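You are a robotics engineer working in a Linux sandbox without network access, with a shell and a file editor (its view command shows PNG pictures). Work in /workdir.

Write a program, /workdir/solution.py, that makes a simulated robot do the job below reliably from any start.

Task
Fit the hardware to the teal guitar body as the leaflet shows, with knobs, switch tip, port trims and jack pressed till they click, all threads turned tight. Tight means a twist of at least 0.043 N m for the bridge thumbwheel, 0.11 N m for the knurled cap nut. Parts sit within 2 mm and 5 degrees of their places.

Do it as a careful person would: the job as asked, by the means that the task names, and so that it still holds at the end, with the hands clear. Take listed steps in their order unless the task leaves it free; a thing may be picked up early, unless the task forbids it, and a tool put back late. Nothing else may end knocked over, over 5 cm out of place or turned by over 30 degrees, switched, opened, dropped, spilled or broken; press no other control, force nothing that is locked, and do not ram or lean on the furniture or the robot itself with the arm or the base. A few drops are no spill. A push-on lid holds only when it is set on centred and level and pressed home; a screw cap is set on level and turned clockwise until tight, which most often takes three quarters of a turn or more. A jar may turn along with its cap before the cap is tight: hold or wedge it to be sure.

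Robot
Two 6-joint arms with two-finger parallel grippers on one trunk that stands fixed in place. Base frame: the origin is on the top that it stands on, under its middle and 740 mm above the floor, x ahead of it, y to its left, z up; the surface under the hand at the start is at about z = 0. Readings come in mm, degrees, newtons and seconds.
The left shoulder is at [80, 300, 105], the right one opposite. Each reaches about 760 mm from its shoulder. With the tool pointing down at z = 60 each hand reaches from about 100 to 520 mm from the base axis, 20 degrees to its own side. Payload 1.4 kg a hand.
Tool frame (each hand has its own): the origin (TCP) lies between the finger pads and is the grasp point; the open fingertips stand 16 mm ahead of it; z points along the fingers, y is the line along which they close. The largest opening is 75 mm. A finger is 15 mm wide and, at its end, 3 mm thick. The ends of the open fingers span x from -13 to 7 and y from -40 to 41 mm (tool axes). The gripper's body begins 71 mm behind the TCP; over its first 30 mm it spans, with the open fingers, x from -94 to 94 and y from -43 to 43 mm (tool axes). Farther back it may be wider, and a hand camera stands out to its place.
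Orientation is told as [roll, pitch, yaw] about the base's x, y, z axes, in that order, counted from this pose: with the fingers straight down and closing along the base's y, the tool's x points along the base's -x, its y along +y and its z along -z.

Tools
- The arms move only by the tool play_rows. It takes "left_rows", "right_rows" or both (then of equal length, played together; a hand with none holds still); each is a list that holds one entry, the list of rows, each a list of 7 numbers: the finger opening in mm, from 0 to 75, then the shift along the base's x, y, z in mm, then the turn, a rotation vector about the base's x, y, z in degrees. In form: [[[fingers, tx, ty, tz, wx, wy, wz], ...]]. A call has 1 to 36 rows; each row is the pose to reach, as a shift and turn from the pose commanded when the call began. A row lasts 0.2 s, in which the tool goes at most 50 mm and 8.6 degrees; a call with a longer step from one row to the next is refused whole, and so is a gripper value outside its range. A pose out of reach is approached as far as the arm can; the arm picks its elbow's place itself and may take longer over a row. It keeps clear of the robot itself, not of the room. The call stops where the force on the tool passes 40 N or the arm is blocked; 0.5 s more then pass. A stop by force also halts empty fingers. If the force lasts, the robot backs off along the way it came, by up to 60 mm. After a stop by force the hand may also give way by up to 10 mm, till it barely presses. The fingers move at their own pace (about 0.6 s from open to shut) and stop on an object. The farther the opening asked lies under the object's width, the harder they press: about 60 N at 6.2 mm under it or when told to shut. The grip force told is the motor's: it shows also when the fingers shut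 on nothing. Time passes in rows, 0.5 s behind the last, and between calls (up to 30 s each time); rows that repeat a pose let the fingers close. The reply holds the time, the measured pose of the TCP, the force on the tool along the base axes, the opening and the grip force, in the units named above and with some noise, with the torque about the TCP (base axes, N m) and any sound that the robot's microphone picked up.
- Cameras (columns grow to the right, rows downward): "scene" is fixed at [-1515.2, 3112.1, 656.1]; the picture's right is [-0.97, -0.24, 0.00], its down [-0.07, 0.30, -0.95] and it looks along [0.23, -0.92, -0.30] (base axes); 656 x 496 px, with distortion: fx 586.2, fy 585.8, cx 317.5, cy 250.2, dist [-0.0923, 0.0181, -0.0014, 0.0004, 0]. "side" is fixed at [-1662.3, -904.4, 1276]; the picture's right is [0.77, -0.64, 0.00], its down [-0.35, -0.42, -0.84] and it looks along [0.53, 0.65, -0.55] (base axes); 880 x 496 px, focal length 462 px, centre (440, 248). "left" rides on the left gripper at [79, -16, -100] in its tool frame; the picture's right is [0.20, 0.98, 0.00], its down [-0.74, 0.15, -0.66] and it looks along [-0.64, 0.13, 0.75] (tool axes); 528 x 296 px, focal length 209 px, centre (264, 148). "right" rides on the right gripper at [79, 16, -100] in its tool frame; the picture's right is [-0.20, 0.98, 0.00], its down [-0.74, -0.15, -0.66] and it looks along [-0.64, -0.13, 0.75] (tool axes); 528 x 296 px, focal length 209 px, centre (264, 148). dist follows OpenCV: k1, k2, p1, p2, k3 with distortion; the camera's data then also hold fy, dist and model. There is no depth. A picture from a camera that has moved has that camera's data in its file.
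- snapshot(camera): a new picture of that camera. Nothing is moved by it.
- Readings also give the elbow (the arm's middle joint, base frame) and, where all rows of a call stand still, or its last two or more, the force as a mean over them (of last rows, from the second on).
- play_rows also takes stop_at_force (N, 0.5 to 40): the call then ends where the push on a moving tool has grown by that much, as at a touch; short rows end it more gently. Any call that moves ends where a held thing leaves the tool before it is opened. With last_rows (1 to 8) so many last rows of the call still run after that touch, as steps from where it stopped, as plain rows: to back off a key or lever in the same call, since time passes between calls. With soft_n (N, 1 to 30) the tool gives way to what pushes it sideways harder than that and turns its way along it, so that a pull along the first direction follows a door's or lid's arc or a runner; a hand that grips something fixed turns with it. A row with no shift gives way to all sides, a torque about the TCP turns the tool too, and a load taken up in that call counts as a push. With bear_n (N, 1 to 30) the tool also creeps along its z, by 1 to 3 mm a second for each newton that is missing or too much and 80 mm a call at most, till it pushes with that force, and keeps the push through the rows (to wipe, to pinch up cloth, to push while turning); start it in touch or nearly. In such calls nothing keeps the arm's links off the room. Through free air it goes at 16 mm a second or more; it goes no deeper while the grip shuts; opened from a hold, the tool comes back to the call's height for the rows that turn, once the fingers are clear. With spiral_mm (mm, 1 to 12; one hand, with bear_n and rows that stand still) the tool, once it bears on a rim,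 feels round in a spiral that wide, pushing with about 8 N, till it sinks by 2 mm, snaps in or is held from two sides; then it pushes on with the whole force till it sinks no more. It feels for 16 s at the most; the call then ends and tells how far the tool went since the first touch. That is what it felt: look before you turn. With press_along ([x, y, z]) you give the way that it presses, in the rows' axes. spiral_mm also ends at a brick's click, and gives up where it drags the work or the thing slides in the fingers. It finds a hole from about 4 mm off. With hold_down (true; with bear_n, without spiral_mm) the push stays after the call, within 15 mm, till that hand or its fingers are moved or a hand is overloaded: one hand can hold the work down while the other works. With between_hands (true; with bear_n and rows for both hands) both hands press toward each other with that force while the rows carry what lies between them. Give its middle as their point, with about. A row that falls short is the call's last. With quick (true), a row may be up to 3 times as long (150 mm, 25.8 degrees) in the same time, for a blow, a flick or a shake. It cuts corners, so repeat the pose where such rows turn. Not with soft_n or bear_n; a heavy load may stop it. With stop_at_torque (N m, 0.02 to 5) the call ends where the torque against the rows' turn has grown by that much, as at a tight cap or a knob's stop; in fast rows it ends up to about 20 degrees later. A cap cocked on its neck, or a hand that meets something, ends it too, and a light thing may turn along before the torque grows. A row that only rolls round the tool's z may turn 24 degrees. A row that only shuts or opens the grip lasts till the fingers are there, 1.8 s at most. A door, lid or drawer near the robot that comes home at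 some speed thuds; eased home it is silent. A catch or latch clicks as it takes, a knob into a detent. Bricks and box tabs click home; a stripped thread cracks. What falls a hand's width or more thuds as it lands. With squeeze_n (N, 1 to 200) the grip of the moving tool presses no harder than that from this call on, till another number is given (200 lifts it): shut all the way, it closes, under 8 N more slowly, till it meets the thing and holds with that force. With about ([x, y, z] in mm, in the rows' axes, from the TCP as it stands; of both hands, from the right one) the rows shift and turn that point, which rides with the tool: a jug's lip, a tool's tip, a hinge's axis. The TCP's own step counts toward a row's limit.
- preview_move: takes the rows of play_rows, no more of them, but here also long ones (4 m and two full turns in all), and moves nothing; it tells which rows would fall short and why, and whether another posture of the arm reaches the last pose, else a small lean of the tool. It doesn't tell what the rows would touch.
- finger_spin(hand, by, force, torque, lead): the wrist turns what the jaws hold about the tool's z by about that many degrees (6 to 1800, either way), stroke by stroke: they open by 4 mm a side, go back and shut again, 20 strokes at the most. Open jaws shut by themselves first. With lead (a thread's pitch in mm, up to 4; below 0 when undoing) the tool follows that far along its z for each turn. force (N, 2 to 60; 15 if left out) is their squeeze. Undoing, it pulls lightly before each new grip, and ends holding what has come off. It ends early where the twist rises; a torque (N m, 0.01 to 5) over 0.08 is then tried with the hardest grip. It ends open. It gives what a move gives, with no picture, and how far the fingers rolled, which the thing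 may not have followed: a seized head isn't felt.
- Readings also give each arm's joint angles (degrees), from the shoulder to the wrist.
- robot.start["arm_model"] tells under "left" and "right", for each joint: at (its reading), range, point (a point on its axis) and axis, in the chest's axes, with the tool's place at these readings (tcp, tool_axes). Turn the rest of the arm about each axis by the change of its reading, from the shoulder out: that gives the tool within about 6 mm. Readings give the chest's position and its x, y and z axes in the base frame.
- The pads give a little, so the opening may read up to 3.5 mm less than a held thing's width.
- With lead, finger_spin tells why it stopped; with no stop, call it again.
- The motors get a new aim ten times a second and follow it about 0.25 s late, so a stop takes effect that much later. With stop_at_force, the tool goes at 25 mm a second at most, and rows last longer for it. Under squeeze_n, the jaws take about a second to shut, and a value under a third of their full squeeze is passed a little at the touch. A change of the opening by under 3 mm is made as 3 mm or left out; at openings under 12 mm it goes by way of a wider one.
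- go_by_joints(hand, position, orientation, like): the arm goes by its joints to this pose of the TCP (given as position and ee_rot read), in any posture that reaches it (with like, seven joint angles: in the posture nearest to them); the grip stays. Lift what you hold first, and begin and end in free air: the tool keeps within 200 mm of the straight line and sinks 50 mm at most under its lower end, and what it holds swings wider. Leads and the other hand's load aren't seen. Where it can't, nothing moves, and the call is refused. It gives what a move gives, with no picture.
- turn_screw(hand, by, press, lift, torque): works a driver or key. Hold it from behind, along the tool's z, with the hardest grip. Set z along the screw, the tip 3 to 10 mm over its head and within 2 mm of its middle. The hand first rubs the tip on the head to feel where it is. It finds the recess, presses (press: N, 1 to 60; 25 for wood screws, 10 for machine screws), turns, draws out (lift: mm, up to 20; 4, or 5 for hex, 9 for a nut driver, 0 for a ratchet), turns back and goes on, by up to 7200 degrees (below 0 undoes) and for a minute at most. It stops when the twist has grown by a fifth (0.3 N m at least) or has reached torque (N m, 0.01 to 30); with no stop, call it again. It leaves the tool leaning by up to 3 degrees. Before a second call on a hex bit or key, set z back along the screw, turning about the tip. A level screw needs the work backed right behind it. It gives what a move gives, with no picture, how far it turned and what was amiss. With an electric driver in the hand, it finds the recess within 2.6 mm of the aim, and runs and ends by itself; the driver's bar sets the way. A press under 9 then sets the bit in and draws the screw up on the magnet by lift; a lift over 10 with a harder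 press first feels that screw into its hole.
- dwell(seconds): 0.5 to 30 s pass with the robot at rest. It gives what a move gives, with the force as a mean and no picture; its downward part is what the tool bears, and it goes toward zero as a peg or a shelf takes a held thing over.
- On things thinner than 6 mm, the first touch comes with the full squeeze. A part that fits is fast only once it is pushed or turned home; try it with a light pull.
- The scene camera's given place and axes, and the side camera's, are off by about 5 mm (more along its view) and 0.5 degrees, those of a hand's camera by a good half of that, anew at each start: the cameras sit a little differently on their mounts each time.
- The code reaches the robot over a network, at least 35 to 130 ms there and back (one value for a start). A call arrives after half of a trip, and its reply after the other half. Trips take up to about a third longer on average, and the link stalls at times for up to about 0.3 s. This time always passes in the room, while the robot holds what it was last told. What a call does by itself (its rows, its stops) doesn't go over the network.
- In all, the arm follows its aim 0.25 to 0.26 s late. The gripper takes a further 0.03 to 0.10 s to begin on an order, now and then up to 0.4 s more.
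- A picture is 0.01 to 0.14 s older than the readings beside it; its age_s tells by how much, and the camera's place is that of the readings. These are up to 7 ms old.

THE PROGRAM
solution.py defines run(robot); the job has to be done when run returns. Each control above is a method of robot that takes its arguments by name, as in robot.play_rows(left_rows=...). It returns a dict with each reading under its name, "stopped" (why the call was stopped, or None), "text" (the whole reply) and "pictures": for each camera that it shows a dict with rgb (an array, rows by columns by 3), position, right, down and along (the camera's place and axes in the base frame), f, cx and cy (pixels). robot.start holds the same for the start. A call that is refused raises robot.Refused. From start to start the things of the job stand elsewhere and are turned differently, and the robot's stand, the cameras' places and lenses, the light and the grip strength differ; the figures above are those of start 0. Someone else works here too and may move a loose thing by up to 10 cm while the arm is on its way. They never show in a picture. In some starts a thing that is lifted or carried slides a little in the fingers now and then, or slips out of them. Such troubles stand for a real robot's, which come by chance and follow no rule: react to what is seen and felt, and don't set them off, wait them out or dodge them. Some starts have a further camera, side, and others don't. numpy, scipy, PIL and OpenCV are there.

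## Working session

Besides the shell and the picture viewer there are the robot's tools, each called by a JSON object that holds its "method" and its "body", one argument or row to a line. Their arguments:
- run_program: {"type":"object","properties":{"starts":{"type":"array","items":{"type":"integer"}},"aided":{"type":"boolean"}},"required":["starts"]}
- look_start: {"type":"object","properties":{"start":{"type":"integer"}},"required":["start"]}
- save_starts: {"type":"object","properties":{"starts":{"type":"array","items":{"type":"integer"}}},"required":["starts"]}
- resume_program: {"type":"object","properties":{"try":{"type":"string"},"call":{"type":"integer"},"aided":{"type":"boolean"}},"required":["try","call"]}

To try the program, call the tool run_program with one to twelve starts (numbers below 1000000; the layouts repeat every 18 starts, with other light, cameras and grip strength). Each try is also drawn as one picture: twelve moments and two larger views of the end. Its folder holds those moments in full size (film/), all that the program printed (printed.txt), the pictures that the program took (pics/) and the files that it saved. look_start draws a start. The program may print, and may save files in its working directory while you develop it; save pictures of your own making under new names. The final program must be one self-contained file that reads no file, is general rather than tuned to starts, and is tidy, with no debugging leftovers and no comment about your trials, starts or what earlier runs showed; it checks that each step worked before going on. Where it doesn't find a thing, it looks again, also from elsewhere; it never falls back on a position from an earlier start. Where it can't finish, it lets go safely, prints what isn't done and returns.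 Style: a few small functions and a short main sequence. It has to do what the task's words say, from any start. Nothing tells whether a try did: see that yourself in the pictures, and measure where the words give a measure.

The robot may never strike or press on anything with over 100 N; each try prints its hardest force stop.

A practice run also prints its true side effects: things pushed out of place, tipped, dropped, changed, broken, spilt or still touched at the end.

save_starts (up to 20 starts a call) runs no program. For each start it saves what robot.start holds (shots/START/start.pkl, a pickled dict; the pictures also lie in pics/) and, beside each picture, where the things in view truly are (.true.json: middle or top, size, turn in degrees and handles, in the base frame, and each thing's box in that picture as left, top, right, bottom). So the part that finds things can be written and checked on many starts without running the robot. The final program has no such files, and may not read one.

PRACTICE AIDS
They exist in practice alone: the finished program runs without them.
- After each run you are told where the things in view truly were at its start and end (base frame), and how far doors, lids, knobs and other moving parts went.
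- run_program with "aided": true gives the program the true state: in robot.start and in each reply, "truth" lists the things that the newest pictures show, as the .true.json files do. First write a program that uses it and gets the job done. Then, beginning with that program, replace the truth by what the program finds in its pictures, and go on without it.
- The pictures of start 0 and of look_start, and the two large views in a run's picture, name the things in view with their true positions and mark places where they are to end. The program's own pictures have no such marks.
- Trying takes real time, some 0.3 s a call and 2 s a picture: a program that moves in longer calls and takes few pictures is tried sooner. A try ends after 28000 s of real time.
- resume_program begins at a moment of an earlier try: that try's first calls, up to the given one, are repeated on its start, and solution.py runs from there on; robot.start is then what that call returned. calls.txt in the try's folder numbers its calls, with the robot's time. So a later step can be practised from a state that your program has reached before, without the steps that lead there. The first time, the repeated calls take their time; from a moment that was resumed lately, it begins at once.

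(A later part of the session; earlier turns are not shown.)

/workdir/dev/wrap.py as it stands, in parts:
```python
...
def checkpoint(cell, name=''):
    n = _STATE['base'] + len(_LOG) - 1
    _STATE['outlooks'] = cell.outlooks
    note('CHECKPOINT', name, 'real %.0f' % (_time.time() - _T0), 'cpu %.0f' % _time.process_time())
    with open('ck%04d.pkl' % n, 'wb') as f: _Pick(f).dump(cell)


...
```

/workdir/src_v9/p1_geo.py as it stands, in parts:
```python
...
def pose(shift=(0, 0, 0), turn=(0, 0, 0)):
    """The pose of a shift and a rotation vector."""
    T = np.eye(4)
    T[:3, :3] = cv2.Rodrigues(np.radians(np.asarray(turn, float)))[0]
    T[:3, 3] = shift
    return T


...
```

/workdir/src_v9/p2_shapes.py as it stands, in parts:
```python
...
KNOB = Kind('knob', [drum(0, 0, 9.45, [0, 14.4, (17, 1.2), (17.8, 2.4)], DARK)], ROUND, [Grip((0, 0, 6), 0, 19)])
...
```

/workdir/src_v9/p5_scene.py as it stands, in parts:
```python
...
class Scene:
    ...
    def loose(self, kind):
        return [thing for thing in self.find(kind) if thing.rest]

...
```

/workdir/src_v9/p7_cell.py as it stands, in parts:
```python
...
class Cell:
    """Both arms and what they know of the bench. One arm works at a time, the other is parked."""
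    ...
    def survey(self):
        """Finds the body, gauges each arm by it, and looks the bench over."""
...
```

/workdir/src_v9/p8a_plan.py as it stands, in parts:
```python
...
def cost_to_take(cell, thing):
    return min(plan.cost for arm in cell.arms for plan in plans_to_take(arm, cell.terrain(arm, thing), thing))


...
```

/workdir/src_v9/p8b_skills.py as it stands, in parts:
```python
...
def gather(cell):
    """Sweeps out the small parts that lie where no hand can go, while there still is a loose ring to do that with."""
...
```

```bash
cd /workdir && cat src/p5_scene.py; cat dev/rp.py | head -60
```

```text
# ------------------------------------------------------------------------------------ the bench

CORNER, EXTENT = np.array([-300, -1150]), np.array([1250, 2300])
FREE_RADIUS = 440
SIGHT = 500  # how far off a part can be made out
SURE = 0.7   # the share of its edges that proves a thing
FIXTURES = [drum(0, 0, 55, [0, 60], None), drum(0, 0, 32, [0, 800], None),
            *[piece for y in (300, -300) for piece in (block(60, y, 40, 105, 5, [0, 58], None),
                                                       drum(60, y, 55, [0, 165], None))]]


def cells(size):
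    """The middles of the bench's cells of this size, as rows along x."""
    return (CORNER + size * (grid(*map(np.arange, EXTENT // size)) + 0.5)).reshape(*EXTENT // size, 2)


def disc(radius):
    return cv2.getStructuringElement(cv2.MORPH_ELLIPSE, (2 * radius + 1,) * 2)


class Terrain:
    """The heights of everything on the bench, with three widths of margin around it."""
    NARROW, WIDE, VERY_WIDE = range(3)

    def __init__(self, walls, solids):
        heights = np.kron(walls, np.ones((5, 5), np.float32))
        for points in sorted(solids, key=lambda points: points[:, 2].max()):
            paint(heights, (points[:, 1::-1] - CORNER[::-1]) / 2, float(points[:, 2].max()))
        heights = np.maximum(heights, np.kron(walls, np.ones((5, 5), np.float32)))
        self.maps = [cv2.dilate(heights, disc(radius)) for radius in (1, 4, 20)]

    def clearance(self, points, margin):
        """How high the lowest of each set of points is above what lies under it."""
        index = np.clip((points[..., :2] - CORNER) // 2, 0, EXTENT // 2 - 1).astype(int)
        return (points[..., 2] - self.maps[margin][index[..., 0], index[..., 1]]).min(-1)


@dataclass(eq=False)
class Thing:
    """Something on the bench. Things that ride on one another share a place; loose parts have a rest.

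    A part is upset when it lies on the body, aslant or overturned.
    """
    kind: Kind
    place: Place
    offset: np.ndarray
    rest: Rest = None
    shape: list = None
    upset: bool = False

    @property
    def pose(self):
        return self.place.pose @ self.offset

    @property
    def model(self):
        if self.rest and self.rest.look:
            return self.rest.look, self.pose @ inv(self.rest.pose)
        return self.shape or self.kind.shape, self.pose


def clash(first, second):
    """Whether two things would stand on much the same ground, so that one of them is mistaken."""
    hulls = [hull_of(carry(thing.pose, thing.kind.points)[:, :2]) for thing in (first, second)]
    return (cv2.intersectConvexConvex(*hulls)[0] > 0.3 * min(map(cv2.contourArea, hulls))
            or first.kind is second.kind and norm(step_to(first.pose, second.pose)[:2]) < 18)


def model_of(things):
    return [thing.model for thing in sorted(things, key=lambda thing: thing.kind is BODY or -thing.pose[2, 3] - thing.kind.height)]


def things_at(rest, level):
    """The thing that rests at a level pose, and what it carries."""
    place = Place(level)
    riders = [Thing(kind, place, offset, UPRIGHTS[kind]) for kind, offset in PEGS if rest.kind is BOARD]
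    return [Thing(rest.kind, place, rest.pose, rest, upset=bool(rest.look) or level[2, 3] > 1), *riders]


def match_model(view, model, frame, doubt, reach=10):
    """Finds a model near where it is expected, given the doubt about the camera's pose."""
    distance, angle = 3 * doubt
    start = slide(view, model, frame[:3, 3], int(min(reach + view.f * np.radians(angle), 36)))
    lever = distance + np.radians(angle) * norm(frame[:3, 3] - view.camera[:3, 3])
    spread = 10 + lever, 10 + lever, 1 + lever, 0.3 + angle, 0.3 + angle, 3 + angle
    return fit(view, model, frame, spread, (10, 7, 5, 3, 2, 1.5) if angle > 1.5 else (4, 3, 2, 1.5, 1.5), start)


def best_covers(view, evidence, middle, patches, turns=1):
    """Level poses near a point in which flat patches, each with a weight and margin, cover the most evidence.

    The first three may lie in one place, the other two lie elsewhere.
    """
    pixels = view.project(middle + raised_to(grid(*[np.arange(-360, 361, 4)] * 2), 0))
    image = np.where(view.shows(pixels), view.at(evidence, pixels), 0).astype(np.float32).reshape(181, 181)
    half = min(int(max(norm(points[:, :2]).max() for points, *_ in patches) / 4) + 5, 50)
    patterns = np.zeros((len(range(0, 360 // turns, 6)), 2 * half + 1, 2 * half + 1), np.float32)
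    for k, pattern in enumerate(patterns):
        for points, *how in patches:
            paint(pattern, carry(flat(yaw=6 * k), points)[:, 1::-1] / 4 + half + 0.5, *how)
    scores = np.array([cv2.matchTemplate(image, pattern, cv2.TM_CCORR) for pattern in patterns])
    for count in range(5):
        k, *at = np.unravel_index(scores.argmax(), scores.shape)
        if scores.max() > 1 or not count:
            yield flat(*middle + (*4 * (np.array(at) + half - 90), 0), 6 * k)
        scores[(slice(None) if count == 2 else k, *[slice(max(index - 9, 0), index + 10) for index in at])] = -np.inf


def seek_body(view, model, doubt):
    """Finds the guitar body anywhere in a picture, by what breaks its lacquer; gives its pose and the match."""
    teal = view.teal() & (view.hidden == 0)
    if teal.sum() < 1500:
        return np.eye(4), Match(np.eye(4))
    middle = view.on_level(np.median(np.argwhere(teal), 0)[::-1], BODY_TOP)
    patches = [(carry(T, piece.points), 0.3 if piece is BODY.shape[-1] else -1) for shape, T in model[::-1] for piece in shape[::-1]]
    return max(((T, match_model(view, moved(T, model), T, np.maximum(doubt, (1, 0.6))))
                for T in best_covers(view, 2 * teal - 1, middle, patches)),
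               key=lambda found: found[1].support * min(found[1].count, 300))


def seated(kind, T):
    """What shows of a part in a pose on or in the body."""
    return sunk(kind.shape, BODY_TOP - T[2, 3]) if T[2, 3] < BODY_TOP else kind.shape


def blobs(view, known):
    """The outlines of the whole, unexplained patches on the bench top; no part is green."""
    green = cv2.dilate(np.uint8(cv2.GaussianBlur(view.colour[..., 1], (0, 0), 1) < -0.22), disc(3))
    odd = cv2.morphologyEx(np.uint8(~view.bare) & ~green & ~view.shadow(known, 2), cv2.MORPH_CLOSE, disc(1))
    by_bench = cv2.dilate(np.uint8(view.bare), disc(2))
    for outline in cv2.findContours(odd & ~view.hidden, cv2.RETR_EXTERNAL, cv2.CHAIN_APPROX_NONE)[0]:
        pixels = outline[:, 0] + 0.5
        if (cv2.contourArea(outline) > 25 and view.at(by_bench, pixels).mean() > 0.25
                and view.shows(pixels[:, None] + grid((-1, 1), (-1, 1)), 1).all()):
            yield hull_of((pixels[:, None] + grid((-0.2, 0.2), (-0.2, 0.2))).reshape(-1, 2))


def middle_of(hull):
    moments = cv2.moments(hull)
    return np.array([moments['m10'], moments['m01']]) / moments['m00']


def cover_with(view, hull, rest):
    """Lays a resting thing over a patch in all its turns; gives the overlaps and level poses, best first."""
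    points = np.vstack([carry(thing.offset, thing.kind.points) for thing in things_at(rest, np.eye(4))])
    z, area, trials = points[:, 2].max() / 2, cv2.contourArea(hull), []
    middle = view.on_level(middle_of(hull), z)
    for yaw in np.arange(0, 360 / rest.turns, 5) if rest.turns < ROUND else [0]:
        level = flat(*middle[:2], 0, yaw)
        for _ in range(2):
            outline = hull_of(view.project(carry(level, points)))
            if not 0.4 < cv2.contourArea(outline) / area < 2.5:
                break
            level = pose(middle - view.on_level(middle_of(outline), z)) @ level
        else:
            common = cv2.intersectConvexConvex(outline, hull)[0]
            trials.append((common / (area + cv2.contourArea(outline) - common), level))
    return sorted(trials, key=lambda trial: -trial[0])


def identify(view, hull, rests):
    """The things that a patch shows, or none."""
    best, found = 0.3, []
    if norm(view.on_level(middle_of(hull), 10) - view.camera[:3, 3]) > SIGHT - 20:
        return found
    patch = np.zeros_like(view.hidden)
    paint(patch, hull, 1)
    colour, glare = view.colour[patch > 0].mean(0), (view.rgb[patch > 0, 1] > 235).mean()
    for rest in rests:
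        likeness = np.exp(-0.5 * norm((colour - COLOURS[rest.kind]) / (0.6, 0.2, 0.22 + glare)) ** 4)
        for overlap, level in cover_with(view, hull, rest)[:1] if likeness > best else []:
            for turn in (0, 180)[:(overlap > 0.5) * (1 + (rest.turns == 1))]:
                things = things_at(rest, level @ flat(yaw=turn))
                model = model_of(things)
                start = slide(view, model, level[:3, 3], 2 + int(np.sqrt(cv2.contourArea(hull)) * (1 - overlap)))
                match = fit(view, model, level, (9, 9, 0.01, 0.01, 0.01, 6), (4, 3, 2, 1.5), start)
                note('cand', rest.kind.name, rest.turns, level[:2, 3], overlap, match.support, match.count, likeness, colour)  # dev
                if likeness * overlap * match.support > best:
                    best, found = likeness * overlap * match.support, things_at(rest, match.move @ things[0].place.pose)
                    found[0].place.merit = best
    return found


class Scene:
    """What is known of the bench: the things on it, and where its top is bare."""

    def __init__(self, gauges):
        self.gauges, self.things, self.empty_pegs = gauges, [], []
        self.bare = np.zeros(EXTENT // 10, bool)

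    def find(self, kind):
        return [thing for thing in self.things if thing.kind is kind]

    def loose(self, kind):
        return [thing for thing in self.find(kind) if thing.rest]

    def remove(self, things):
        self.things = [thing for thing in self.things if thing not in things]

    def take(self, thing):
        """Notes that a thing was picked up."""
        self.remove([thing])
        self.empty_pegs += [peg[1, 3] for _, peg in PEGS if np.array_equal(peg, thing.offset)]

    def lacking(self, kind):
        return len(self.find(kind)) < STOCK.get(kind, sum(rider is kind for rider, _ in PEGS))

    def group(self, place):
        return [thing for thing in self.things if thing.place is place]

    def without(self, view, place):
        """A view that leaves out all but what is at a place, and the ground under it."""
        under = [kind for kind, (top, _) in GROUNDS.items() if abs(top - place.first[2, 3]) < 11]
        return view.behind(model_of(thing for thing in self.things if thing.place is not place and thing.kind not in under))

    def sight(self, arm, view, place, level, match, seen):
        """Takes in that a picture shows a place at match.move @ level; only a clear sighting proves that it has moved far."""
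        level = match.move @ level
        sighting = arm.joints, arm.ways, inv(level) @ view.camera, arm.gauge.weight(match)
        surprise, group = arm.gauge.surprise((place, *sighting)), self.group(place)
        note('sight', group[-1].kind.name, match.support, match.count, surprise, step_to(place.pose, level))  # dev
        if surprise > 6:
            if match.support < (SURE * (norm(step_to(place.pose, level)[:2]) > 12) if group[0].rest else 0.55):
                return
            place = Place(flat(*level[:2, 3], place.first[2, 3], yaw_of(level)))
            for thing in group:
                thing.place = place
        arm.gauge.sightings.append((place, *sighting))
        place.merit, seen[place] = max(place.merit, 0.3), match.support

    def check_place(self, arm, view, place, seen):
        """Looks for the things of a place near where they are expected."""
        model, own, loose = model_of(self.group(place)), self.without(view, place), self.group(place)[0].rest
        farthest, fewest = (SIGHT, 20) if loose else (650, 150)
        if norm(place.pose[:3, 3] - view.camera[:3, 3]) < farthest and len(own.edges(model)[0]) >= fewest:
            match = match_model(own, model, place.pose, arm.gauge.camera_doubt(arm.joints))
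            faint = loose and match.support > 0.3 and view.stands_out(moved(match.move, model), view.bare) > 0.6
            if (match.support > 0.45 or faint) and match.count >= fewest:
                self.sight(arm, view, place, place.pose, match, seen)
            else:  # dev
                note('unmatched', self.group(place)[-1].kind.name, match.support, match.count, view.stands_out(moved(match.move, model), view.bare))  # dev

    def check_body(self, arm, view, seen):
        """Looks for the body where it is expected, then all over the picture."""
        model = [(BODY.shape, np.eye(4))]
        for body in self.find(BODY):
            self.check_place(arm, view, body.place, seen)
            model = moved(inv(body.pose), model_of(self.group(body.place)))
        if not seen:
            level, match = seek_body(view, model, arm.gauge.camera_doubt(arm.joints))
            if match.support > 0.55 and match.count > 220:
                self.things = self.things or [Thing(BODY, Place(level), np.eye(4))]
                self.sight(arm, view, self.find(BODY)[0].place, level, match, seen)

    def refine(self, arm, view, rounds=1):
        adjust(self.gauges, rounds)
        view.camera = arm.camera

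    def update(self, arm, view):
        """Learns all that a picture shows, and refines the gauges by it; gives how well each place shows."""
        seen = {}
        self.check_body(arm, view, seen)
        self.refine(arm, view, 2)
        if arm.gauge.camera_doubt(arm.joints)[1] < 0.75:
            for place in dict.fromkeys(thing.place for thing in self.things if thing.rest):
                self.check_place(arm, view, place, seen)
            self.refine(arm, view)
            self.forget(view, seen)
            self.discover(arm, view, seen)
            self.refine(arm, view)
            self.map_bare(view)
        return seen

    def forget(self, view, seen):
        """Doubts, and in the end forgets, the things in whose place a picture shows the bare bench."""
        for thing in [thing for thing in self.things if thing.rest and thing.place not in seen]:
            covered = view.shadow(model_of([thing]), 0) > 0
            if covered.sum() > 60 and view.shows(view.project(carry(thing.pose, thing.kind.points))).all():
                thing.place.merit *= 0.25 if view.bare[covered].mean() > 0.8 else 1
                if view.bare[covered].mean() > 0.8: note('gone', thing.kind.name, thing.pose[:2, 3], thing.place.merit)  # dev
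        self.remove([thing for thing in self.things if thing.place.merit < 0.07])

    def admit(self, arm, view, things, seen):
        """Takes in newly identified things, unless something surer is known to lie there."""
        place = things[0].place
        match = match_model(view, model_of(things), place.pose, arm.gauge.camera_doubt(arm.joints), 1)
        rivals = [thing for thing in self.things if thing.rest and clash(thing, things[0])]
        if match.support < 0.33 or any(seen.get(rival.place, 0) > match.support - 0.07 for rival in rivals):
            return
        for rival in rivals:
            rival.place.merit *= 0.9
        if all(rival.place.merit < place.merit or self.group(rival.place)[0].rest is things[0].rest for rival in rivals):
            note('new', things[0].kind.name, place.pose[:2, 3], yaw_of(place.pose), place.merit)  # dev
            self.remove([thing for rival in rivals for thing in self.group(rival.place)])
            self.things += things[:1] + [rider for rider in things[1:] if rider.offset[1, 3] not in self.empty_pegs]
            self.sight(arm, view, place, place.pose, match, seen)

    def discover(self, arm, view, seen):
        """Takes in what is new in a picture."""
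        known = model_of(thing for thing in self.things if seen.get(thing.place, 0) >= SURE or not thing.rest or thing.upset)
        rests = [rest for rest in RESTS if not rest.look and (rest.kind in STOCK or self.find(BOARD) and self.lacking(rest.kind))]
        for hull in blobs(view, known):
            self.bare &= norm(cells(10) - view.on_level(middle_of(hull), 0)[:2]) >= 16 * (cv2.contourArea(hull) > 60)
            if things := identify(view, hull, rests):
                self.admit(arm, view, things, seen)

    def map_bare(self, view):
        """The bench counts as bare where a picture shows it, and right around the known things."""
        points, known = raised_to(cells(10), 0), [(FIXTURES, np.eye(4)), *model_of(self.things)]
        pixels, depths, beside = view.project(points), view.depth(points), np.zeros(self.bare.shape, np.uint8)
        for solid in solids_of(known):
            paint(beside, (solid[:, 1::-1] - CORNER[::-1]) / 10, 1, 3)
        shown, explained = (view.at(cv2.erode(np.uint8(mask), disc(1)), pixels) > 0
                            for mask in (view.bare, view.bare | view.shadow(known, 3)))
        self.bare |= (shown | explained & (beside > 0)) & view.shows(pixels) & (depths > 50) & (depths < 650)

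    def islands(self):
        """The patches that were never seen bare, short of those too large for a part."""
        _, labels, sizes, _ = cv2.connectedComponentsWithStats(cv2.morphologyEx(
            (~self.bare).astype(np.uint8), cv2.MORPH_OPEN, np.ones((2, 2))), connectivity=4)
        return [cells(10)[labels == k] for k in range(1, len(sizes)) if max(sizes[k, 2:4]) < 34]

    def terrain(self, others=(), but=None):
        """Where the top was never seen bare, out of the arms' free ground, something tall is assumed; past its rim, a wall."""
        near = np.min([norm(cells(10) - shoulder[:2, 3]) for shoulder in SHOULDERS.values()], 0) < FREE_RADIUS
        unknown = cv2.medianBlur(np.uint8(~self.bare & ~near), 5)
        bench = np.zeros_like(unknown)
        paint(bench, np.argwhere(unknown == 0)[:, ::-1] + 0.5, 1)
        walls = np.minimum(90 + 20 * cv2.distanceTransform(unknown, cv2.DIST_L2, 3), 300)
        walls += np.minimum(60 * cv2.distanceTransform(1 - bench, cv2.DIST_L2, 3), 600)
        things = model_of(thing for thing in self.things if thing is not but)
        return Terrain(unknown * walls, [*solids_of([(FIXTURES, np.eye(4)), *things]), *others])


class Hunt:
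    """The search for a part that fell near a pose: the best guesses from each picture are tried on all of them.

    It may lie in any rest on the bench, the body or the board, flat or aslant, or in one of some seats in the body's frame.
    Of two sides that look alike, it more likely fell to the one that the pose leans to.
    """
    FLAT, ASLANT, SEATED = np.array([(6, 6, 0.01, 0.01, 0.01, 6), (6, 6, 5, 10, 10, 6), (0.7, 0.7, 4, 1, 1, 1)])

    def __init__(self, scene, kind, where, seats):
        self.kind, self.where, self.seats, self.body = kind, where, seats, scene.find(BODY)[0]
        self.known, self.boards = list(scene.things), scene.find(BOARD)
        self.grounds = {top: raised_to(carry(ground.pose, raised_to(outline, 0))[:, :2], top)
                        for ground in (self.body, *self.boards) for top, outline in [GROUNDS[ground.kind]]}
        self.pictures, self.guesses, self.best, self.merit = [], [], None, 0

    def covers(self, view, rest, evidence, top):
        """Things of a rest on a ground of this height that would cover the most evidence."""
        solids = solids_of([(self.kind.shape, rest.pose)])
        height = np.vstack(solids)[:, 2].max() / (1 if self.kind is SILVER else 2)   # of what stands out most
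        patches = [*[(points, -0.3, 3) for points in solids], *[(points, 1) for points in solids]]
        for T in best_covers(view, evidence, np.r_[self.where[:2, 3], top + height], patches, rest.turns):
            if top == max(z * within(hull_of(outline[:, :2]), T[None, :2, 3], 0)[0] for z, outline in self.grounds.items()):
                for level in [flat(z=-height) @ T @ flat(yaw=yaw) for yaw in (0, 180)[:1 + (rest.turns == 1)]]:
                    yield from things_at(rest, slide(view, model_of(things_at(rest, level)), T[:3, 3], 12) @ level)

    def evidence_on(self, view, evidence):
        """The evidence for each ground; on the bench, what is too wide for any part is none."""
        shares = {top: np.zeros_like(view.hidden) for top in self.grounds}
        for top, outline in self.grounds.items():
            paint(shares[top], view.project(outline), 1, 12)
        width = int(np.clip(30 * view.f / view.camera[2, 3], 15, 40))
        foreign = ~view.bare & ~np.any(list(shares.values()), 0)
        shares[0] = 1 - cv2.morphologyEx(np.uint8(foreign), cv2.MORPH_OPEN, disc(width))
        return {top: evidence * share for top, share in shares.items()}

    def fitted(self, view, explained, guess, spread, reaches=(3, 2, 1.5)):
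        """How well a picture bears a guess out, and that guess moved to where it fits best."""
        match = fit(view, [guess.model], pose(guess.pose[:3, 3]), spread, reaches)
        T = match.move @ guess.pose
        place = Place(flat(*T[:2, 3], guess.place.first[2, 3], yaw_of(T @ inv(guess.rest.pose))))
        guess = replace(guess, place=place, offset=inv(place.pose) @ T)
        points = carry(T, self.kind.points)
        shown = view.shows(view.project(points)).mean() * ramp(points[:, 2].min(), -7, -3)
        ample = ramp(match.count, 0, min(70, 8 * self.kind.radius))
        return match.support * ramp(view.stands_out([guess.model], explained), 0, 0.6) * ample * shown, guess

    def judged(self, guess, spread, trust):
        """The merit of a guess in its three best pictures, once all of them have refined it."""
        for picture in self.pictures:
            merit, refined = self.fitted(*picture, guess, spread / 3, (5, 3, 2, 1.5))
            guess = refined if merit > 0.3 else guess
        merits = sorted(self.fitted(*picture, guess, (0.7, 0.7, 0.3, 0.3, 0.3, 0.5))[0] for picture in self.pictures)
        note('judged', self.kind.name, tilt_of(guess.rest.pose), trust, guess.pose[:3, 3], tilt_of(guess.pose), merits, trust * sum(merits[-3:]) / 3)  # dev
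        return trust * sum(merits[-3:]) / 3, guess, spread, trust

    def add(self, view):
        view = view.behind([(FIXTURES, np.eye(4))], 1)
        on_body, on_board = (view.shadow(model_of(grounds), 0) > 0 for grounds in ([self.body], self.boards))
        plain = view.teal() | view.bare & ~on_body
        others = view.shadow(model_of(thing for thing in self.known if thing.kind not in GROUNDS), 1) > 0
        explained = plain | view.wood() & on_body | view.pine() & on_board | others
        self.pictures.append((view, explained))
        fresh = [(Thing(self.kind, self.body.place, T, UPRIGHTS[self.kind], seated(self.kind, self.body.pose @ T), True), self.SEATED, 1.1)
                 for T in self.seats]
        for top, evidence in self.evidence_on(view, 1.0 * ~explained - plain).items():
            for guess in [guess for rest in RESTS if rest.kind is self.kind for guess in self.covers(view, rest, evidence, top)]:
                trust = (0.9 if guess.rest.look else 1) + 0.02 * guess.pose[:2, 2] @ self.where[:2, 2]
                fresh += [(guess, self.FLAT, trust), (replace(guess, upset=True), self.ASLANT, 0.88 * trust)]
        fresh = [(*self.fitted(view, explained, guess, spread, (7, 5, 4, 3, 2, 1.5)), spread, trust) for guess, spread, trust in fresh]
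        fresh.sort(key=lambda guess: -guess[0] * guess[3])
        self.guesses = sorted((self.judged(*guess[1:]) for guess in self.guesses[:6] + fresh[:8]), key=lambda guess: -guess[0])
        self.merit, self.best = self.guesses[0][:2] if self.guesses else (0, None)
"""rp.py RUN[:upto] ...: reprocess pictures of the survey; compare with truth, draw terrain"""
import sys; sys.path.insert(0,'/workdir/dev')
from env import *
from tm import tmap
import tm
ims=[]
for a in sys.argv[1:]:
    r,_,c=a.partition(':'); R=Run(r)
    upto=int(c) if c else int(sorted(glob.glob(R.dir+'/ck*.pkl'))[0][-8:-4])+1
    t0=time.time(); cell=reprocess(R,upto); print(a,upto,'%.0fs'%(time.time()-t0))
    try: compare(cell,truth_of(R,upto))
    except Exception as e: print(e)
    im,px=tmap(cell,R); cv2.putText(im,a,(10,30),0,1,(255,255,255),2); s=1 if len(sys.argv)<3 else .6 if len(sys.argv)<6 else .42
    ims.append(cv2.resize(im,None,fx=s,fy=s,interpolation=cv2.INTER_AREA))
cols=1 if len(ims)==1 else 2 if len(ims)<5 else 3; ims+=[ims[0]*0]*(-len(ims)%cols)
cv2.imwrite('/workdir/tmp/v.png',np.vstack([np.hstack(ims[k:k+cols]) for k in range(0,len(ims),cols)]))
```

```bash
cd /workdir && cat dev/wrap.py build.py; cat dev/tm.py; ls runs/034_start126/ck* | head -5; ls runs/029_start108/ck* | head; ls runs/036_start144/pics | sort -n | sed -n 9,130p | grep png | tr '\n' ' '; sed -n 76,130p runs/036_start144/calls.txt | tr '\n' ';'
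```

```text
# ======== development wrapper
import pickle as _pk, time as _time, os as _os, traceback as _tb, zlib as _zl
_LOG, _TXT, _DUMPS, _T0 = [], [], [], _time.time()
_STATE = dict(base=0, resume=RESUME_FILE)


def _fmt(v):
    if isinstance(v, np.ndarray): return '[' + ' '.join(_fmt(x) for x in v) + ']'
    if isinstance(v, (float, np.floating)): return '%.2f' % v if abs(v) < 10 else '%.1f' % v
    if isinstance(v, (tuple, list)): return '(' + ' '.join(_fmt(x) for x in v) + ')'
    return str(v)


def note(*a):
    _TXT.append('%d %s' % (_STATE['base'] + len(_LOG) - 1, ' '.join(map(_fmt, a))))


def dump(cell, arm, view, **more):
    things = [(t.kind.name, t.pose, t.rest is not None, None if t.shape is None else min(p.points[:, 2].min() for p in t.shape)) for t in cell.scene.things]
    _DUMPS.append(dict(call=_STATE['base'] + len(_LOG) - 1, arm=arm.name, camera=view.camera, tool=arm.tool, gap=arm.gap, things=things, joints=arm.joints,
                       load=arm.load and (arm.load.kind.name, arm.load.hold), **more))


class _Pick(_pk.Pickler):
    def persistent_id(self, o):
        if isinstance(o, _Robot) or o is _STATE.get('robot'): return ('robot',)
        if isinstance(o, Kind): return ('kind', o.name)
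        if isinstance(o, Seat): return ('seat', SEATS.index(o))
        if isinstance(o, Rest): return ('rest', RESTS.index(o))
        if isinstance(o, type) and o.__name__ in _OWN: return ('class', o.__name__)
        if isinstance(o, dict) and o is _STATE.get('outlooks'): return ('outlooks',)


class _Unpick(_pk.Unpickler):
    def persistent_load(self, p):
        if p[0] == 'robot': return _STATE['robot']
        if p[0] == 'kind': return next(k for k in globals().values() if isinstance(k, Kind) and k.name == p[1])
        if p[0] == 'seat': return SEATS[p[1]]
        if p[0] == 'rest': return RESTS[p[1]]
        if p[0] == 'class': return globals()[p[1]]


_OWN = [k for k, v in list(globals().items()) if isinstance(v, type) and v.__module__ == Trouble.__module__]


def checkpoint(cell, name=''):
    n = _STATE['base'] + len(_LOG) - 1
    _STATE['outlooks'] = cell.outlooks
    note('CHECKPOINT', name, 'real %.0f' % (_time.time() - _T0), 'cpu %.0f' % _time.process_time())
    with open('ck%04d.pkl' % n, 'wb') as f: _Pick(f).dump(cell)


def restore(path, robot):
    _STATE['robot'] = robot
    import io
    cell = _Unpick(io.BytesIO(path) if isinstance(path, bytes) else open(path, 'rb')).load()
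    if robot is not None:
        robot.start = dict(robot.start, pictures={n: dict(rgb=np.zeros((296, 528, 3), np.uint8), f=209, cx=264, cy=148) for n in SHOULDERS})
        cell.outlooks = {a: outlooks(a) for a in cell.arms}
    return cell


class _Robot:
    def __init__(self, robot):
        self._robot, self.start, self.Refused = robot, robot.start, robot.Refused
        self._keep('start', {}, robot.start)

    def _keep(self, name, k, r):
        r = dict(r); r['pictures'] = {c: {a: b for a, b in p.items() if a != 'rgb'} for c, p in r.get('pictures', {}).items()}
        _LOG.append((name, k, r))
        extra = [l for l in r.get('text', '').split('\n') if name != 'start' and name != 'snapshot' and not l.startswith(('time', 'left_', 'right_', 'chest', 'head pan')) and 'joints allow' not in l]
        if extra: note('TEXT', name, ' | '.join(extra)[:400])

    def __getattr__(self, name):
        def call(**k):
            r = getattr(self._robot, name)(**k)
            self._keep(name, k, r)
            return r
        return call


_run = run


def run(robot):
    import builtins
    def _print(*a):
        note('PRINT', *a); 'Mishap' in str(a) or builtins.print(*a)
    globals()['print'] = _print
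    try:
        robot = _STATE['robot'] = _Robot(robot)
        if _STATE['resume']:
            _STATE['base'] = RESUME_CALL
            resumed(restore(_STATE['resume'], robot))
        else:
            (globals().get('trial') or _run)(robot)
    except BaseException:
        builtins.print(_tb.format_exc()[-700:]); note(_tb.format_exc())
    finally:
        note('END real %.0f cpu %.0f' % (_time.time() - _T0, _time.process_time()))
        _pk.dump((_STATE['base'], _LOG, _DUMPS), open('log.pkl', 'wb'))
        open('log.txt', 'w').write('\n'.join(_TXT) + '\n')
"""build.py final | dev [extra.py] [run:call]"""
import sys,glob,os
parts=sorted(glob.glob('/workdir/src/p*.py'))
src=''.join(open(f).read() for f in parts)
if sys.argv[1]=='final':
    src=''.join(l for l in src.splitlines(True) if not l.rstrip().endswith('# dev'))
else:
    res='RESUME_FILE, RESUME_CALL = None, 0\n'
    for a in sys.argv[2:]:
        if a.endswith('.py'): src+='\n\n'+open(a).read()
        else:
            r,c=a.split(':'); f=glob.glob(f'/workdir/runs/{r}*/ck{int(c):04d}.pkl')[0]
            import base64,zlib
            res='import base64, zlib\nRESUME_FILE, RESUME_CALL = zlib.decompress(base64.b85decode(%r)), %d\n'%(base64.b85encode(zlib.compress(open(f,'rb').read(),9)),int(c))
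    src+='\n'+res+open('/workdir/dev/wrap.py').read()
compile(src,'solution.py','exec')
open('/workdir/solution.py','w').write(src); print(len(src.splitlines()),'lines',len(src),'bytes')
"""tm.py RUN:CK ... : terrain maps"""
import sys; sys.path.insert(0,'/workdir/dev')
from env import *
def tmap(cell,R=None,margin=0):
    t=cell.scene.terrain(); m=t.maps[margin]
    im=cv2.applyColorMap(np.clip(m*0.85,0,255).astype(np.uint8),cv2.COLORMAP_TURBO)
    b=np.kron(cell.scene.bare,np.ones((5,5)))>0
    im[(m==0)&~b]=(90,90,90)
    px=lambda p:(int((p[1]-CORNER[1])/2),int((p[0]-CORNER[0])/2))
    if R:
        done=set()
        for n,k,r in R.log:
            for t in r.get('truth') or []:
                if t['name'] in('hardware leaflet','biscuit tin') and t['name'] not in done:
                    done.add(t['name']); T=flat(*t['centre'][:2],0,t['yaw']); a,b_=np.array(t['size'][:2])/2
                    cv2.polylines(im,[np.array([px(p) for p in carry(T,[(a,b_,0),(-a,b_,0),(-a,-b_,0),(a,-b_,0)])])],True,(255,255,255),2)
    return im,px
if __name__=='__main__':
    ims=[]
    for a in sys.argv[1:]:
        r,c=a.split(':'); R=Run(r); im,px=tmap(R.cell(int(c) if c else None),R); cv2.putText(im,a,(10,30),0,1,(255,255,255),2); ims.append(im if len(sys.argv)<3 else cv2.resize(im,None,fx=0.66 if len(sys.argv)<6 else .45,fy=0.66 if len(sys.argv)<6 else .45,interpolation=cv2.INTER_AREA))
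    cols=1 if len(ims)==1 else 2 if len(ims)<5 else 3; ims+=[ims[0]*0]*(-len(ims)%cols)
    cv2.imwrite('/workdir/tmp/v.png',np.vstack([np.hstack(ims[k:k+cols]) for k in range(0,len(ims),cols)]))
runs/029_start108/ck0084.pkl
runs/029_start108/ck0198.pkl
runs/029_start108/ck0240.pkl
runs/029_start108/ck0286.pkl
runs/029_start108/ck0350.pkl
runs/029_start108/ck0398.pkl
runs/029_start108/ck0537.pkl
runs/029_start108/ck0668.pkl
runs/029_start108/ck0767.pkl
runs/029_start108/ck0870.pkl
004_left.png 007_left.png 009_left.png 012_left.png 016_left.png 018_left.png 021_left.png 023_left.png 026_left.png 028_left.png 031_left.png 033_left.png 036_left.png 038_left.png 041_left.png 043_left.png 046_left.png 048_left.png 051_left.png 053_left.png 060_right.png 063_right.png 065_right.png 068_right.png 070_right.png 074_right.png 077_right.png 079_right.png 082_right.png 084_right.png 087_right.png 089_right.png 092_right.png 094_right.png 096_right.png 099_right.png 101_right.png 103_right.png 106_right.png 109_right.png 113_right.png 115_right.png 125_right.png 135_right.png 137_right.png 139_right.png 141_right.png 144_right.png 146_right.png 148_right.png 153_left.png 155_left.png 157_left.png 162_right.png 164_right.png 171_right.png 172_right.png 174_right.png 177_right.png 183_right.png 188_right.png 76 157.5 s snapshot;77 161.1 s play_rows;78 161.2 s snapshot;79 164.7 s play_rows;80 164.7 s snapshot;81 169.1 s play_rows;82 169.2 s snapshot;83 174.9 s play_rows;84 175.0 s snapshot;85 178.7 s play_rows;86 182.2 s play_rows;87 182.2 s snapshot;88 190.1 s play_rows;89 193.9 s play_rows;90 193.9 s snapshot;91 195.8 s play_rows;92 195.8 s snapshot;93 197.0 s play_rows;94 198.4 s play_rows;95 199.4 s play_rows;96 200.9 s play_rows;97 202.5 s play_rows;98 207.1 s play_rows;99 211.5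 s play_rows;100 211.6 s snapshot;101 213.7 s play_rows;102 214.7 s play_rows;103 215.7 s play_rows;104 216.7 s play_rows;105 217.6 s play_rows;106 218.6 s play_rows;107 220.4 s play_rows;108 224.6 s play_rows;109 224.7 s snapshot;110 227.2 s play_rows;111 227.2 s snapshot;112 230.0 s play_rows;113 230.0 s snapshot;114 232.9 s play_rows;115 233.0 s snapshot;116 236.7 s play_rows;117 236.8 s snapshot;118 240.0 s play_rows;119 240.1 s snapshot;120 242.8 s play_rows;121 242.9 s snapshot;122 248.3 s play_rows;123 252.9 s play_rows;124 257.5 s play_rows;125 257.6 s snapshot;126 261.8 s play_rows;127 261.9 s snapshot;128 264.3 s play_rows;129 264.4 s snapshot;130 269.4 s play_rows;ls: cannot access 'runs/034_start126/ck*': No such file or directory
```

```bash
cd /workdir && cat > dev/x10.py <<'E'
_sweep = plan_sweep


def plan_sweep(cell, thing):
    checkpoint(cell, 'sweep')
    return _sweep(cell, thing)


def trial(robot):
    cell = Cell(robot)
    cell.survey()
    gather(cell)
    checkpoint(cell, 'end')
    print([(t.pose[:2, 3].round(), cost_to_take(cell, t)) for t in cell.scene.loose(KNOB)])
E
python3 build.py dev dev/x10.py
```

```text
2633 lines 131119 bytes
```

{"method": "run_program", "body": {
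  "starts": [144,90,72,54],
  "aided": true
}}

```text
start 144: the program ran to its end; ended at 274 s after 131 calls; force stops 0; side effects: none; picture: runs/037_start144/film.png
truly, at the start (base frame, mm): open black pickup middle [153.0, -444.0, 12.0], turned 109.0 degrees; covered silver pickup middle [405.0, -410.0, 12.0], turned 73.0 degrees; pickup ring middle [280.0, -615.0, 4.0], turned 174.0 degrees; pickup ring middle [548.0, -402.0, 4.0], turned -38.0 degrees; silver tailpiece middle [409.0, 131.0, 6.0], turned -75.0 degrees; control panel middle [301.0, 213.0, 18.0], turned 19.0 degrees; black knob middle [402.0, 300.0, 9.0], turned -96.0 degrees; knurled cap nut middle [326.0, -493.0, 27.0], turned -88.0 degrees; knurled cap nut middle [366.0, -492.0, 27.0], turned -88.0 degrees; amber switch tip middle [406.0, -491.0, 29.0], turned -88.0 degrees; large port trim middle [432.0, 372.0, 8.0], turned 90.0 degrees; peg board middle [346.0, -493.0, 13.0], turned -88.0 degrees; teal guitar body middle [358.0, -99.0, 29.0], turned -90.0 degrees; hardware leaflet middle [644.0, -100.0, 133.0], turned -90.0 degrees; lid middle [615.0, -650.0, 88.0], turned -90.0 degrees; biscuit tin middle [615.0, -650.0, 43.0], turned -90.0 degrees
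truly, at the end (base frame, mm): open black pickup middle [153.0, -444.0, 12.0], turned 109.0 degrees; covered silver pickup middle [405.0, -410.0, 12.0], turned 73.0 degrees; pickup ring middle [125.0, 68.0, 4.0], turned 31.0 degrees; pickup ring middle [548.0, -402.0, 4.0], turned -38.0 degrees; gold bridge middle [235.0, 129.0, 6.0], turned -91.0 degrees; silver tailpiece middle [409.0, 131.0, 6.0], turned -75.0 degrees; control panel middle [301.0, 213.0, 18.0], turned 19.0 degrees; black knob middle [50.0, 173.0, 9.0], turned -135.0 degrees; black knob middle [556.0, 186.0, 9.0], turned -144.0 degrees; small port trim middle [638.0, 192.0, 8.0], turned -21.0 degrees; teal guitar body middle [358.0, -99.0, 29.0], turned -90.0 degrees; peg board middle [346.0, -493.0, 13.0], turned -88.0 degrees; hardware leaflet middle [644.0, -100.0, 133.0], turned -90.0 degrees
[(array([ 54., 175.]), np.float64(1000000.0)), (array([233., 299.]), np.float64(5.427348304732007e-06)), (array([561., 184.]), np.float64(16.479637761726934)), (array([408., 300.]), np.float64(6.8965782554757434e-06))]

start 90: the program ran to its end; ended at 276 s after 133 calls; force stops 0; side effects: none; picture: runs/037_start90/film.png
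truly, at the start (base frame, mm): open black pickup middle [153.0, -444.0, 12.0], turned 109.0 degrees; covered silver pickup middle [405.0, -410.0, 12.0], turned 73.0 degrees; pickup ring middle [280.0, -615.0, 4.0], turned 174.0 degrees; pickup ring middle [548.0, -402.0, 4.0], turned -38.0 degrees; silver tailpiece middle [409.0, 131.0, 6.0], turned -75.0 degrees; control panel middle [301.0, 213.0, 18.0], turned 19.0 degrees; black knob middle [402.0, 300.0, 9.0], turned -96.0 degrees; knurled cap nut middle [326.0, -493.0, 27.0], turned -88.0 degrees; knurled cap nut middle [366.0, -492.0, 27.0], turned -88.0 degrees; amber switch tip middle [406.0, -491.0, 29.0], turned -88.0 degrees; large port trim middle [432.0, 372.0, 8.0], turned 90.0 degrees; peg board middle [346.0, -493.0, 13.0], turned -88.0 degrees; teal guitar body middle [358.0, -99.0, 29.0], turned -90.0 degrees; hardware leaflet middle [644.0, -100.0, 133.0], turned -90.0 degrees; lid middle [615.0, -650.0, 88.0], turned -90.0 degrees; biscuit tin middle [615.0, -650.0, 43.0], turned -90.0 degrees
truly, at the end (base frame, mm): open black pickup middle [153.0, -444.0, 12.0], turned 109.0 degrees; covered silver pickup middle [405.0, -410.0, 12.0], turned 73.0 degrees; pickup ring middle [129.0, 71.0, 4.0], turned 30.0 degrees; pickup ring middle [548.0, -402.0, 4.0], turned -38.0 degrees; silver tailpiece middle [409.0, 131.0, 6.0], turned -75.0 degrees; control panel middle [301.0, 213.0, 18.0], turned 19.0 degrees; black knob middle [50.0, 173.0, 9.0], turned -135.0 degrees; black knob middle [402.0, 300.0, 9.0], turned -96.0 degrees; small port trim middle [296.0, 407.0, 8.0], turned -129.0 degrees; large port trim middle [432.0, 372.0, 8.0], turned 90.0 degrees; teal guitar body middle [358.0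, -99.0, 29.0], turned -90.0 degrees; peg board middle [346.0, -493.0, 13.0], turned -88.0 degrees
[(array([561., 184.]), np.float64(16.140781906978276)), (array([233., 299.]), np.float64(1.8291497570960192e-06)), (array([ 54., 174.]), np.float64(1000000.0)), (array([408., 300.]), np.float64(9.823613880613529e-06))]

start 72: the program ran to its end; ended at 296 s after 137 calls; force stops 0; side effects: none; picture: runs/037_start72/film.png
truly, at the start (base frame, mm): open black pickup middle [153.0, -444.0, 12.0], turned 109.0 degrees; covered silver pickup middle [405.0, -410.0, 12.0], turned 73.0 degrees; pickup ring middle [280.0, -615.0, 4.0], turned 174.0 degrees; pickup ring middle [548.0, -402.0, 4.0], turned -38.0 degrees; gold bridge middle [235.0, 129.0, 6.0], turned -91.0 degrees; silver tailpiece middle [409.0, 131.0, 6.0], turned -75.0 degrees; control panel middle [301.0, 213.0, 18.0], turned 19.0 degrees; black knob middle [402.0, 300.0, 9.0], turned -96.0 degrees; knurled cap nut middle [326.0, -493.0, 27.0], turned -88.0 degrees; knurled cap nut middle [366.0, -492.0, 27.0], turned -88.0 degrees; amber switch tip middle [406.0, -491.0, 29.0], turned -88.0 degrees; jack socket middle [270.0, -361.0, 10.0], turned -105.0 degrees; large port trim middle [432.0, 372.0, 8.0], turned 90.0 degrees; small port trim middle [638.0, 192.0, 8.0], turned -21.0 degrees; peg board middle [346.0, -493.0, 13.0], turned -88.0 degrees; teal guitar body middle [358.0, -99.0, 29.0], turned -90.0 degrees
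truly, at the end (base frame, mm): open black pickup middle [153.0, -444.0, 12.0], turned 109.0 degrees; covered silver pickup middle [405.0, -410.0, 12.0], turned 73.0 degrees; pickup ring middle [194.0, -585.0, 4.0], turned 177.0 degrees; pickup ring middle [127.0, 72.0, 4.0], turned -134.0 degrees; gold bridge middle [235.0, 129.0, 6.0], turned -91.0 degrees; silver tailpiece middle [409.0, 131.0, 6.0], turned -75.0 degrees; control panel middle [301.0, 213.0, 18.0], turned 19.0 degrees; black knob middle [50.0, 173.0, 9.0], turned -135.0 degrees; black knob middle [556.0, 186.0, 9.0], turned -144.0 degrees; jack socket middle [270.0, -361.0, 10.0], turned -105.0 degrees; large port trim middle [432.0, 372.0, 8.0], turned 90.0 degrees; small port trim middle [638.0, 192.0, 8.0], turned -21.0 degrees; teal guitar body middle [358.0, -99.0, 29.0], turned -90.0 degrees; peg board middle [346.0, -493.0, 13.0], turned -88.0 degrees; hardware leaflet middle [644.0, -100.0, 133.0], turned -90.0 degrees
[(array([ 54., 174.]), np.float64(1000000.0)), (array([233., 298.]), np.float64(4.77121731392051e-06)), (array([561., 183.]), np.float64(16.256282543567128)), (array([408., 299.]), np.float64(5.669732730662558e-06))]

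start 54: the program ran to its end; ended at 255 s after 129 calls; force stops 0; side effects: none; picture: runs/037_start54/film.png
truly, at the start (base frame, mm): open black pickup middle [153.0, -444.0, 12.0], turned 109.0 degrees; covered silver pickup middle [405.0, -410.0, 12.0], turned 73.0 degrees; pickup ring middle [280.0, -615.0, 4.0], turned 174.0 degrees; pickup ring middle [548.0, -402.0, 4.0], turned -38.0 degrees; gold bridge middle [235.0, 129.0, 6.0], turned -91.0 degrees; silver tailpiece middle [409.0, 131.0, 6.0], turned -75.0 degrees; control panel middle [301.0, 213.0, 18.0], turned 19.0 degrees; black knob middle [402.0, 300.0, 9.0], turned -96.0 degrees; knurled cap nut middle [326.0, -493.0, 27.0], turned -88.0 degrees; knurled cap nut middle [366.0, -492.0, 27.0], turned -88.0 degrees; amber switch tip middle [406.0, -491.0, 29.0], turned -88.0 degrees; jack socket middle [270.0, -361.0, 10.0], turned -105.0 degrees; large port trim middle [432.0, 372.0, 8.0], turned 90.0 degrees; peg board middle [346.0, -493.0, 13.0], turned -88.0 degrees; teal guitar body middle [358.0, -99.0, 29.0], turned -90.0 degrees; hardware leaflet middle [644.0, -100.0, 133.0], turned -90.0 degrees
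truly, at the end (base frame, mm): open black pickup middle [153.0, -444.0, 12.0], turned 109.0 degrees; covered silver pickup middle [405.0, -410.0, 12.0], turned 73.0 degrees; pickup ring middle [201.0, -285.0, 4.0], turned 121.0 degrees; pickup ring middle [548.0, -402.0, 4.0], turned -38.0 degrees; gold bridge middle [235.0, 129.0, 6.0], turned -91.0 degrees; silver tailpiece middle [409.0, 131.0, 6.0], turned -75.0 degrees; control panel middle [301.0, 213.0, 18.0], turned 19.0 degrees; black knob middle [402.0, 300.0, 9.0], turned -96.0 degrees; black knob middle [556.0, 186.0, 9.0], turned -144.0 degrees; jack socket middle [270.0, -361.0, 10.0], turned -105.0 degrees; small port trim middle [296.0, 407.0, 8.0], turned -129.0 degrees; large port trim middle [432.0, 372.0, 8.0], turned 90.0 degrees; small port trim middle [638.0, 192.0, 8.0], turned -21.0 degrees; peg board middle [346.0, -493.0, 13.0], turned -88.0 degrees; teal guitar body middle [358.0, -99.0, 29.0], turned -90.0 degrees
[(array([562., 182.]), np.float64(16.189828081654447)), (array([234., 297.]), np.float64(1.5247980503943835e-05)), (array([408., 298.]), np.float64(7.39242988111538e-06)), (array([130., 174.]), np.float64(30.014605049222588))]
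```

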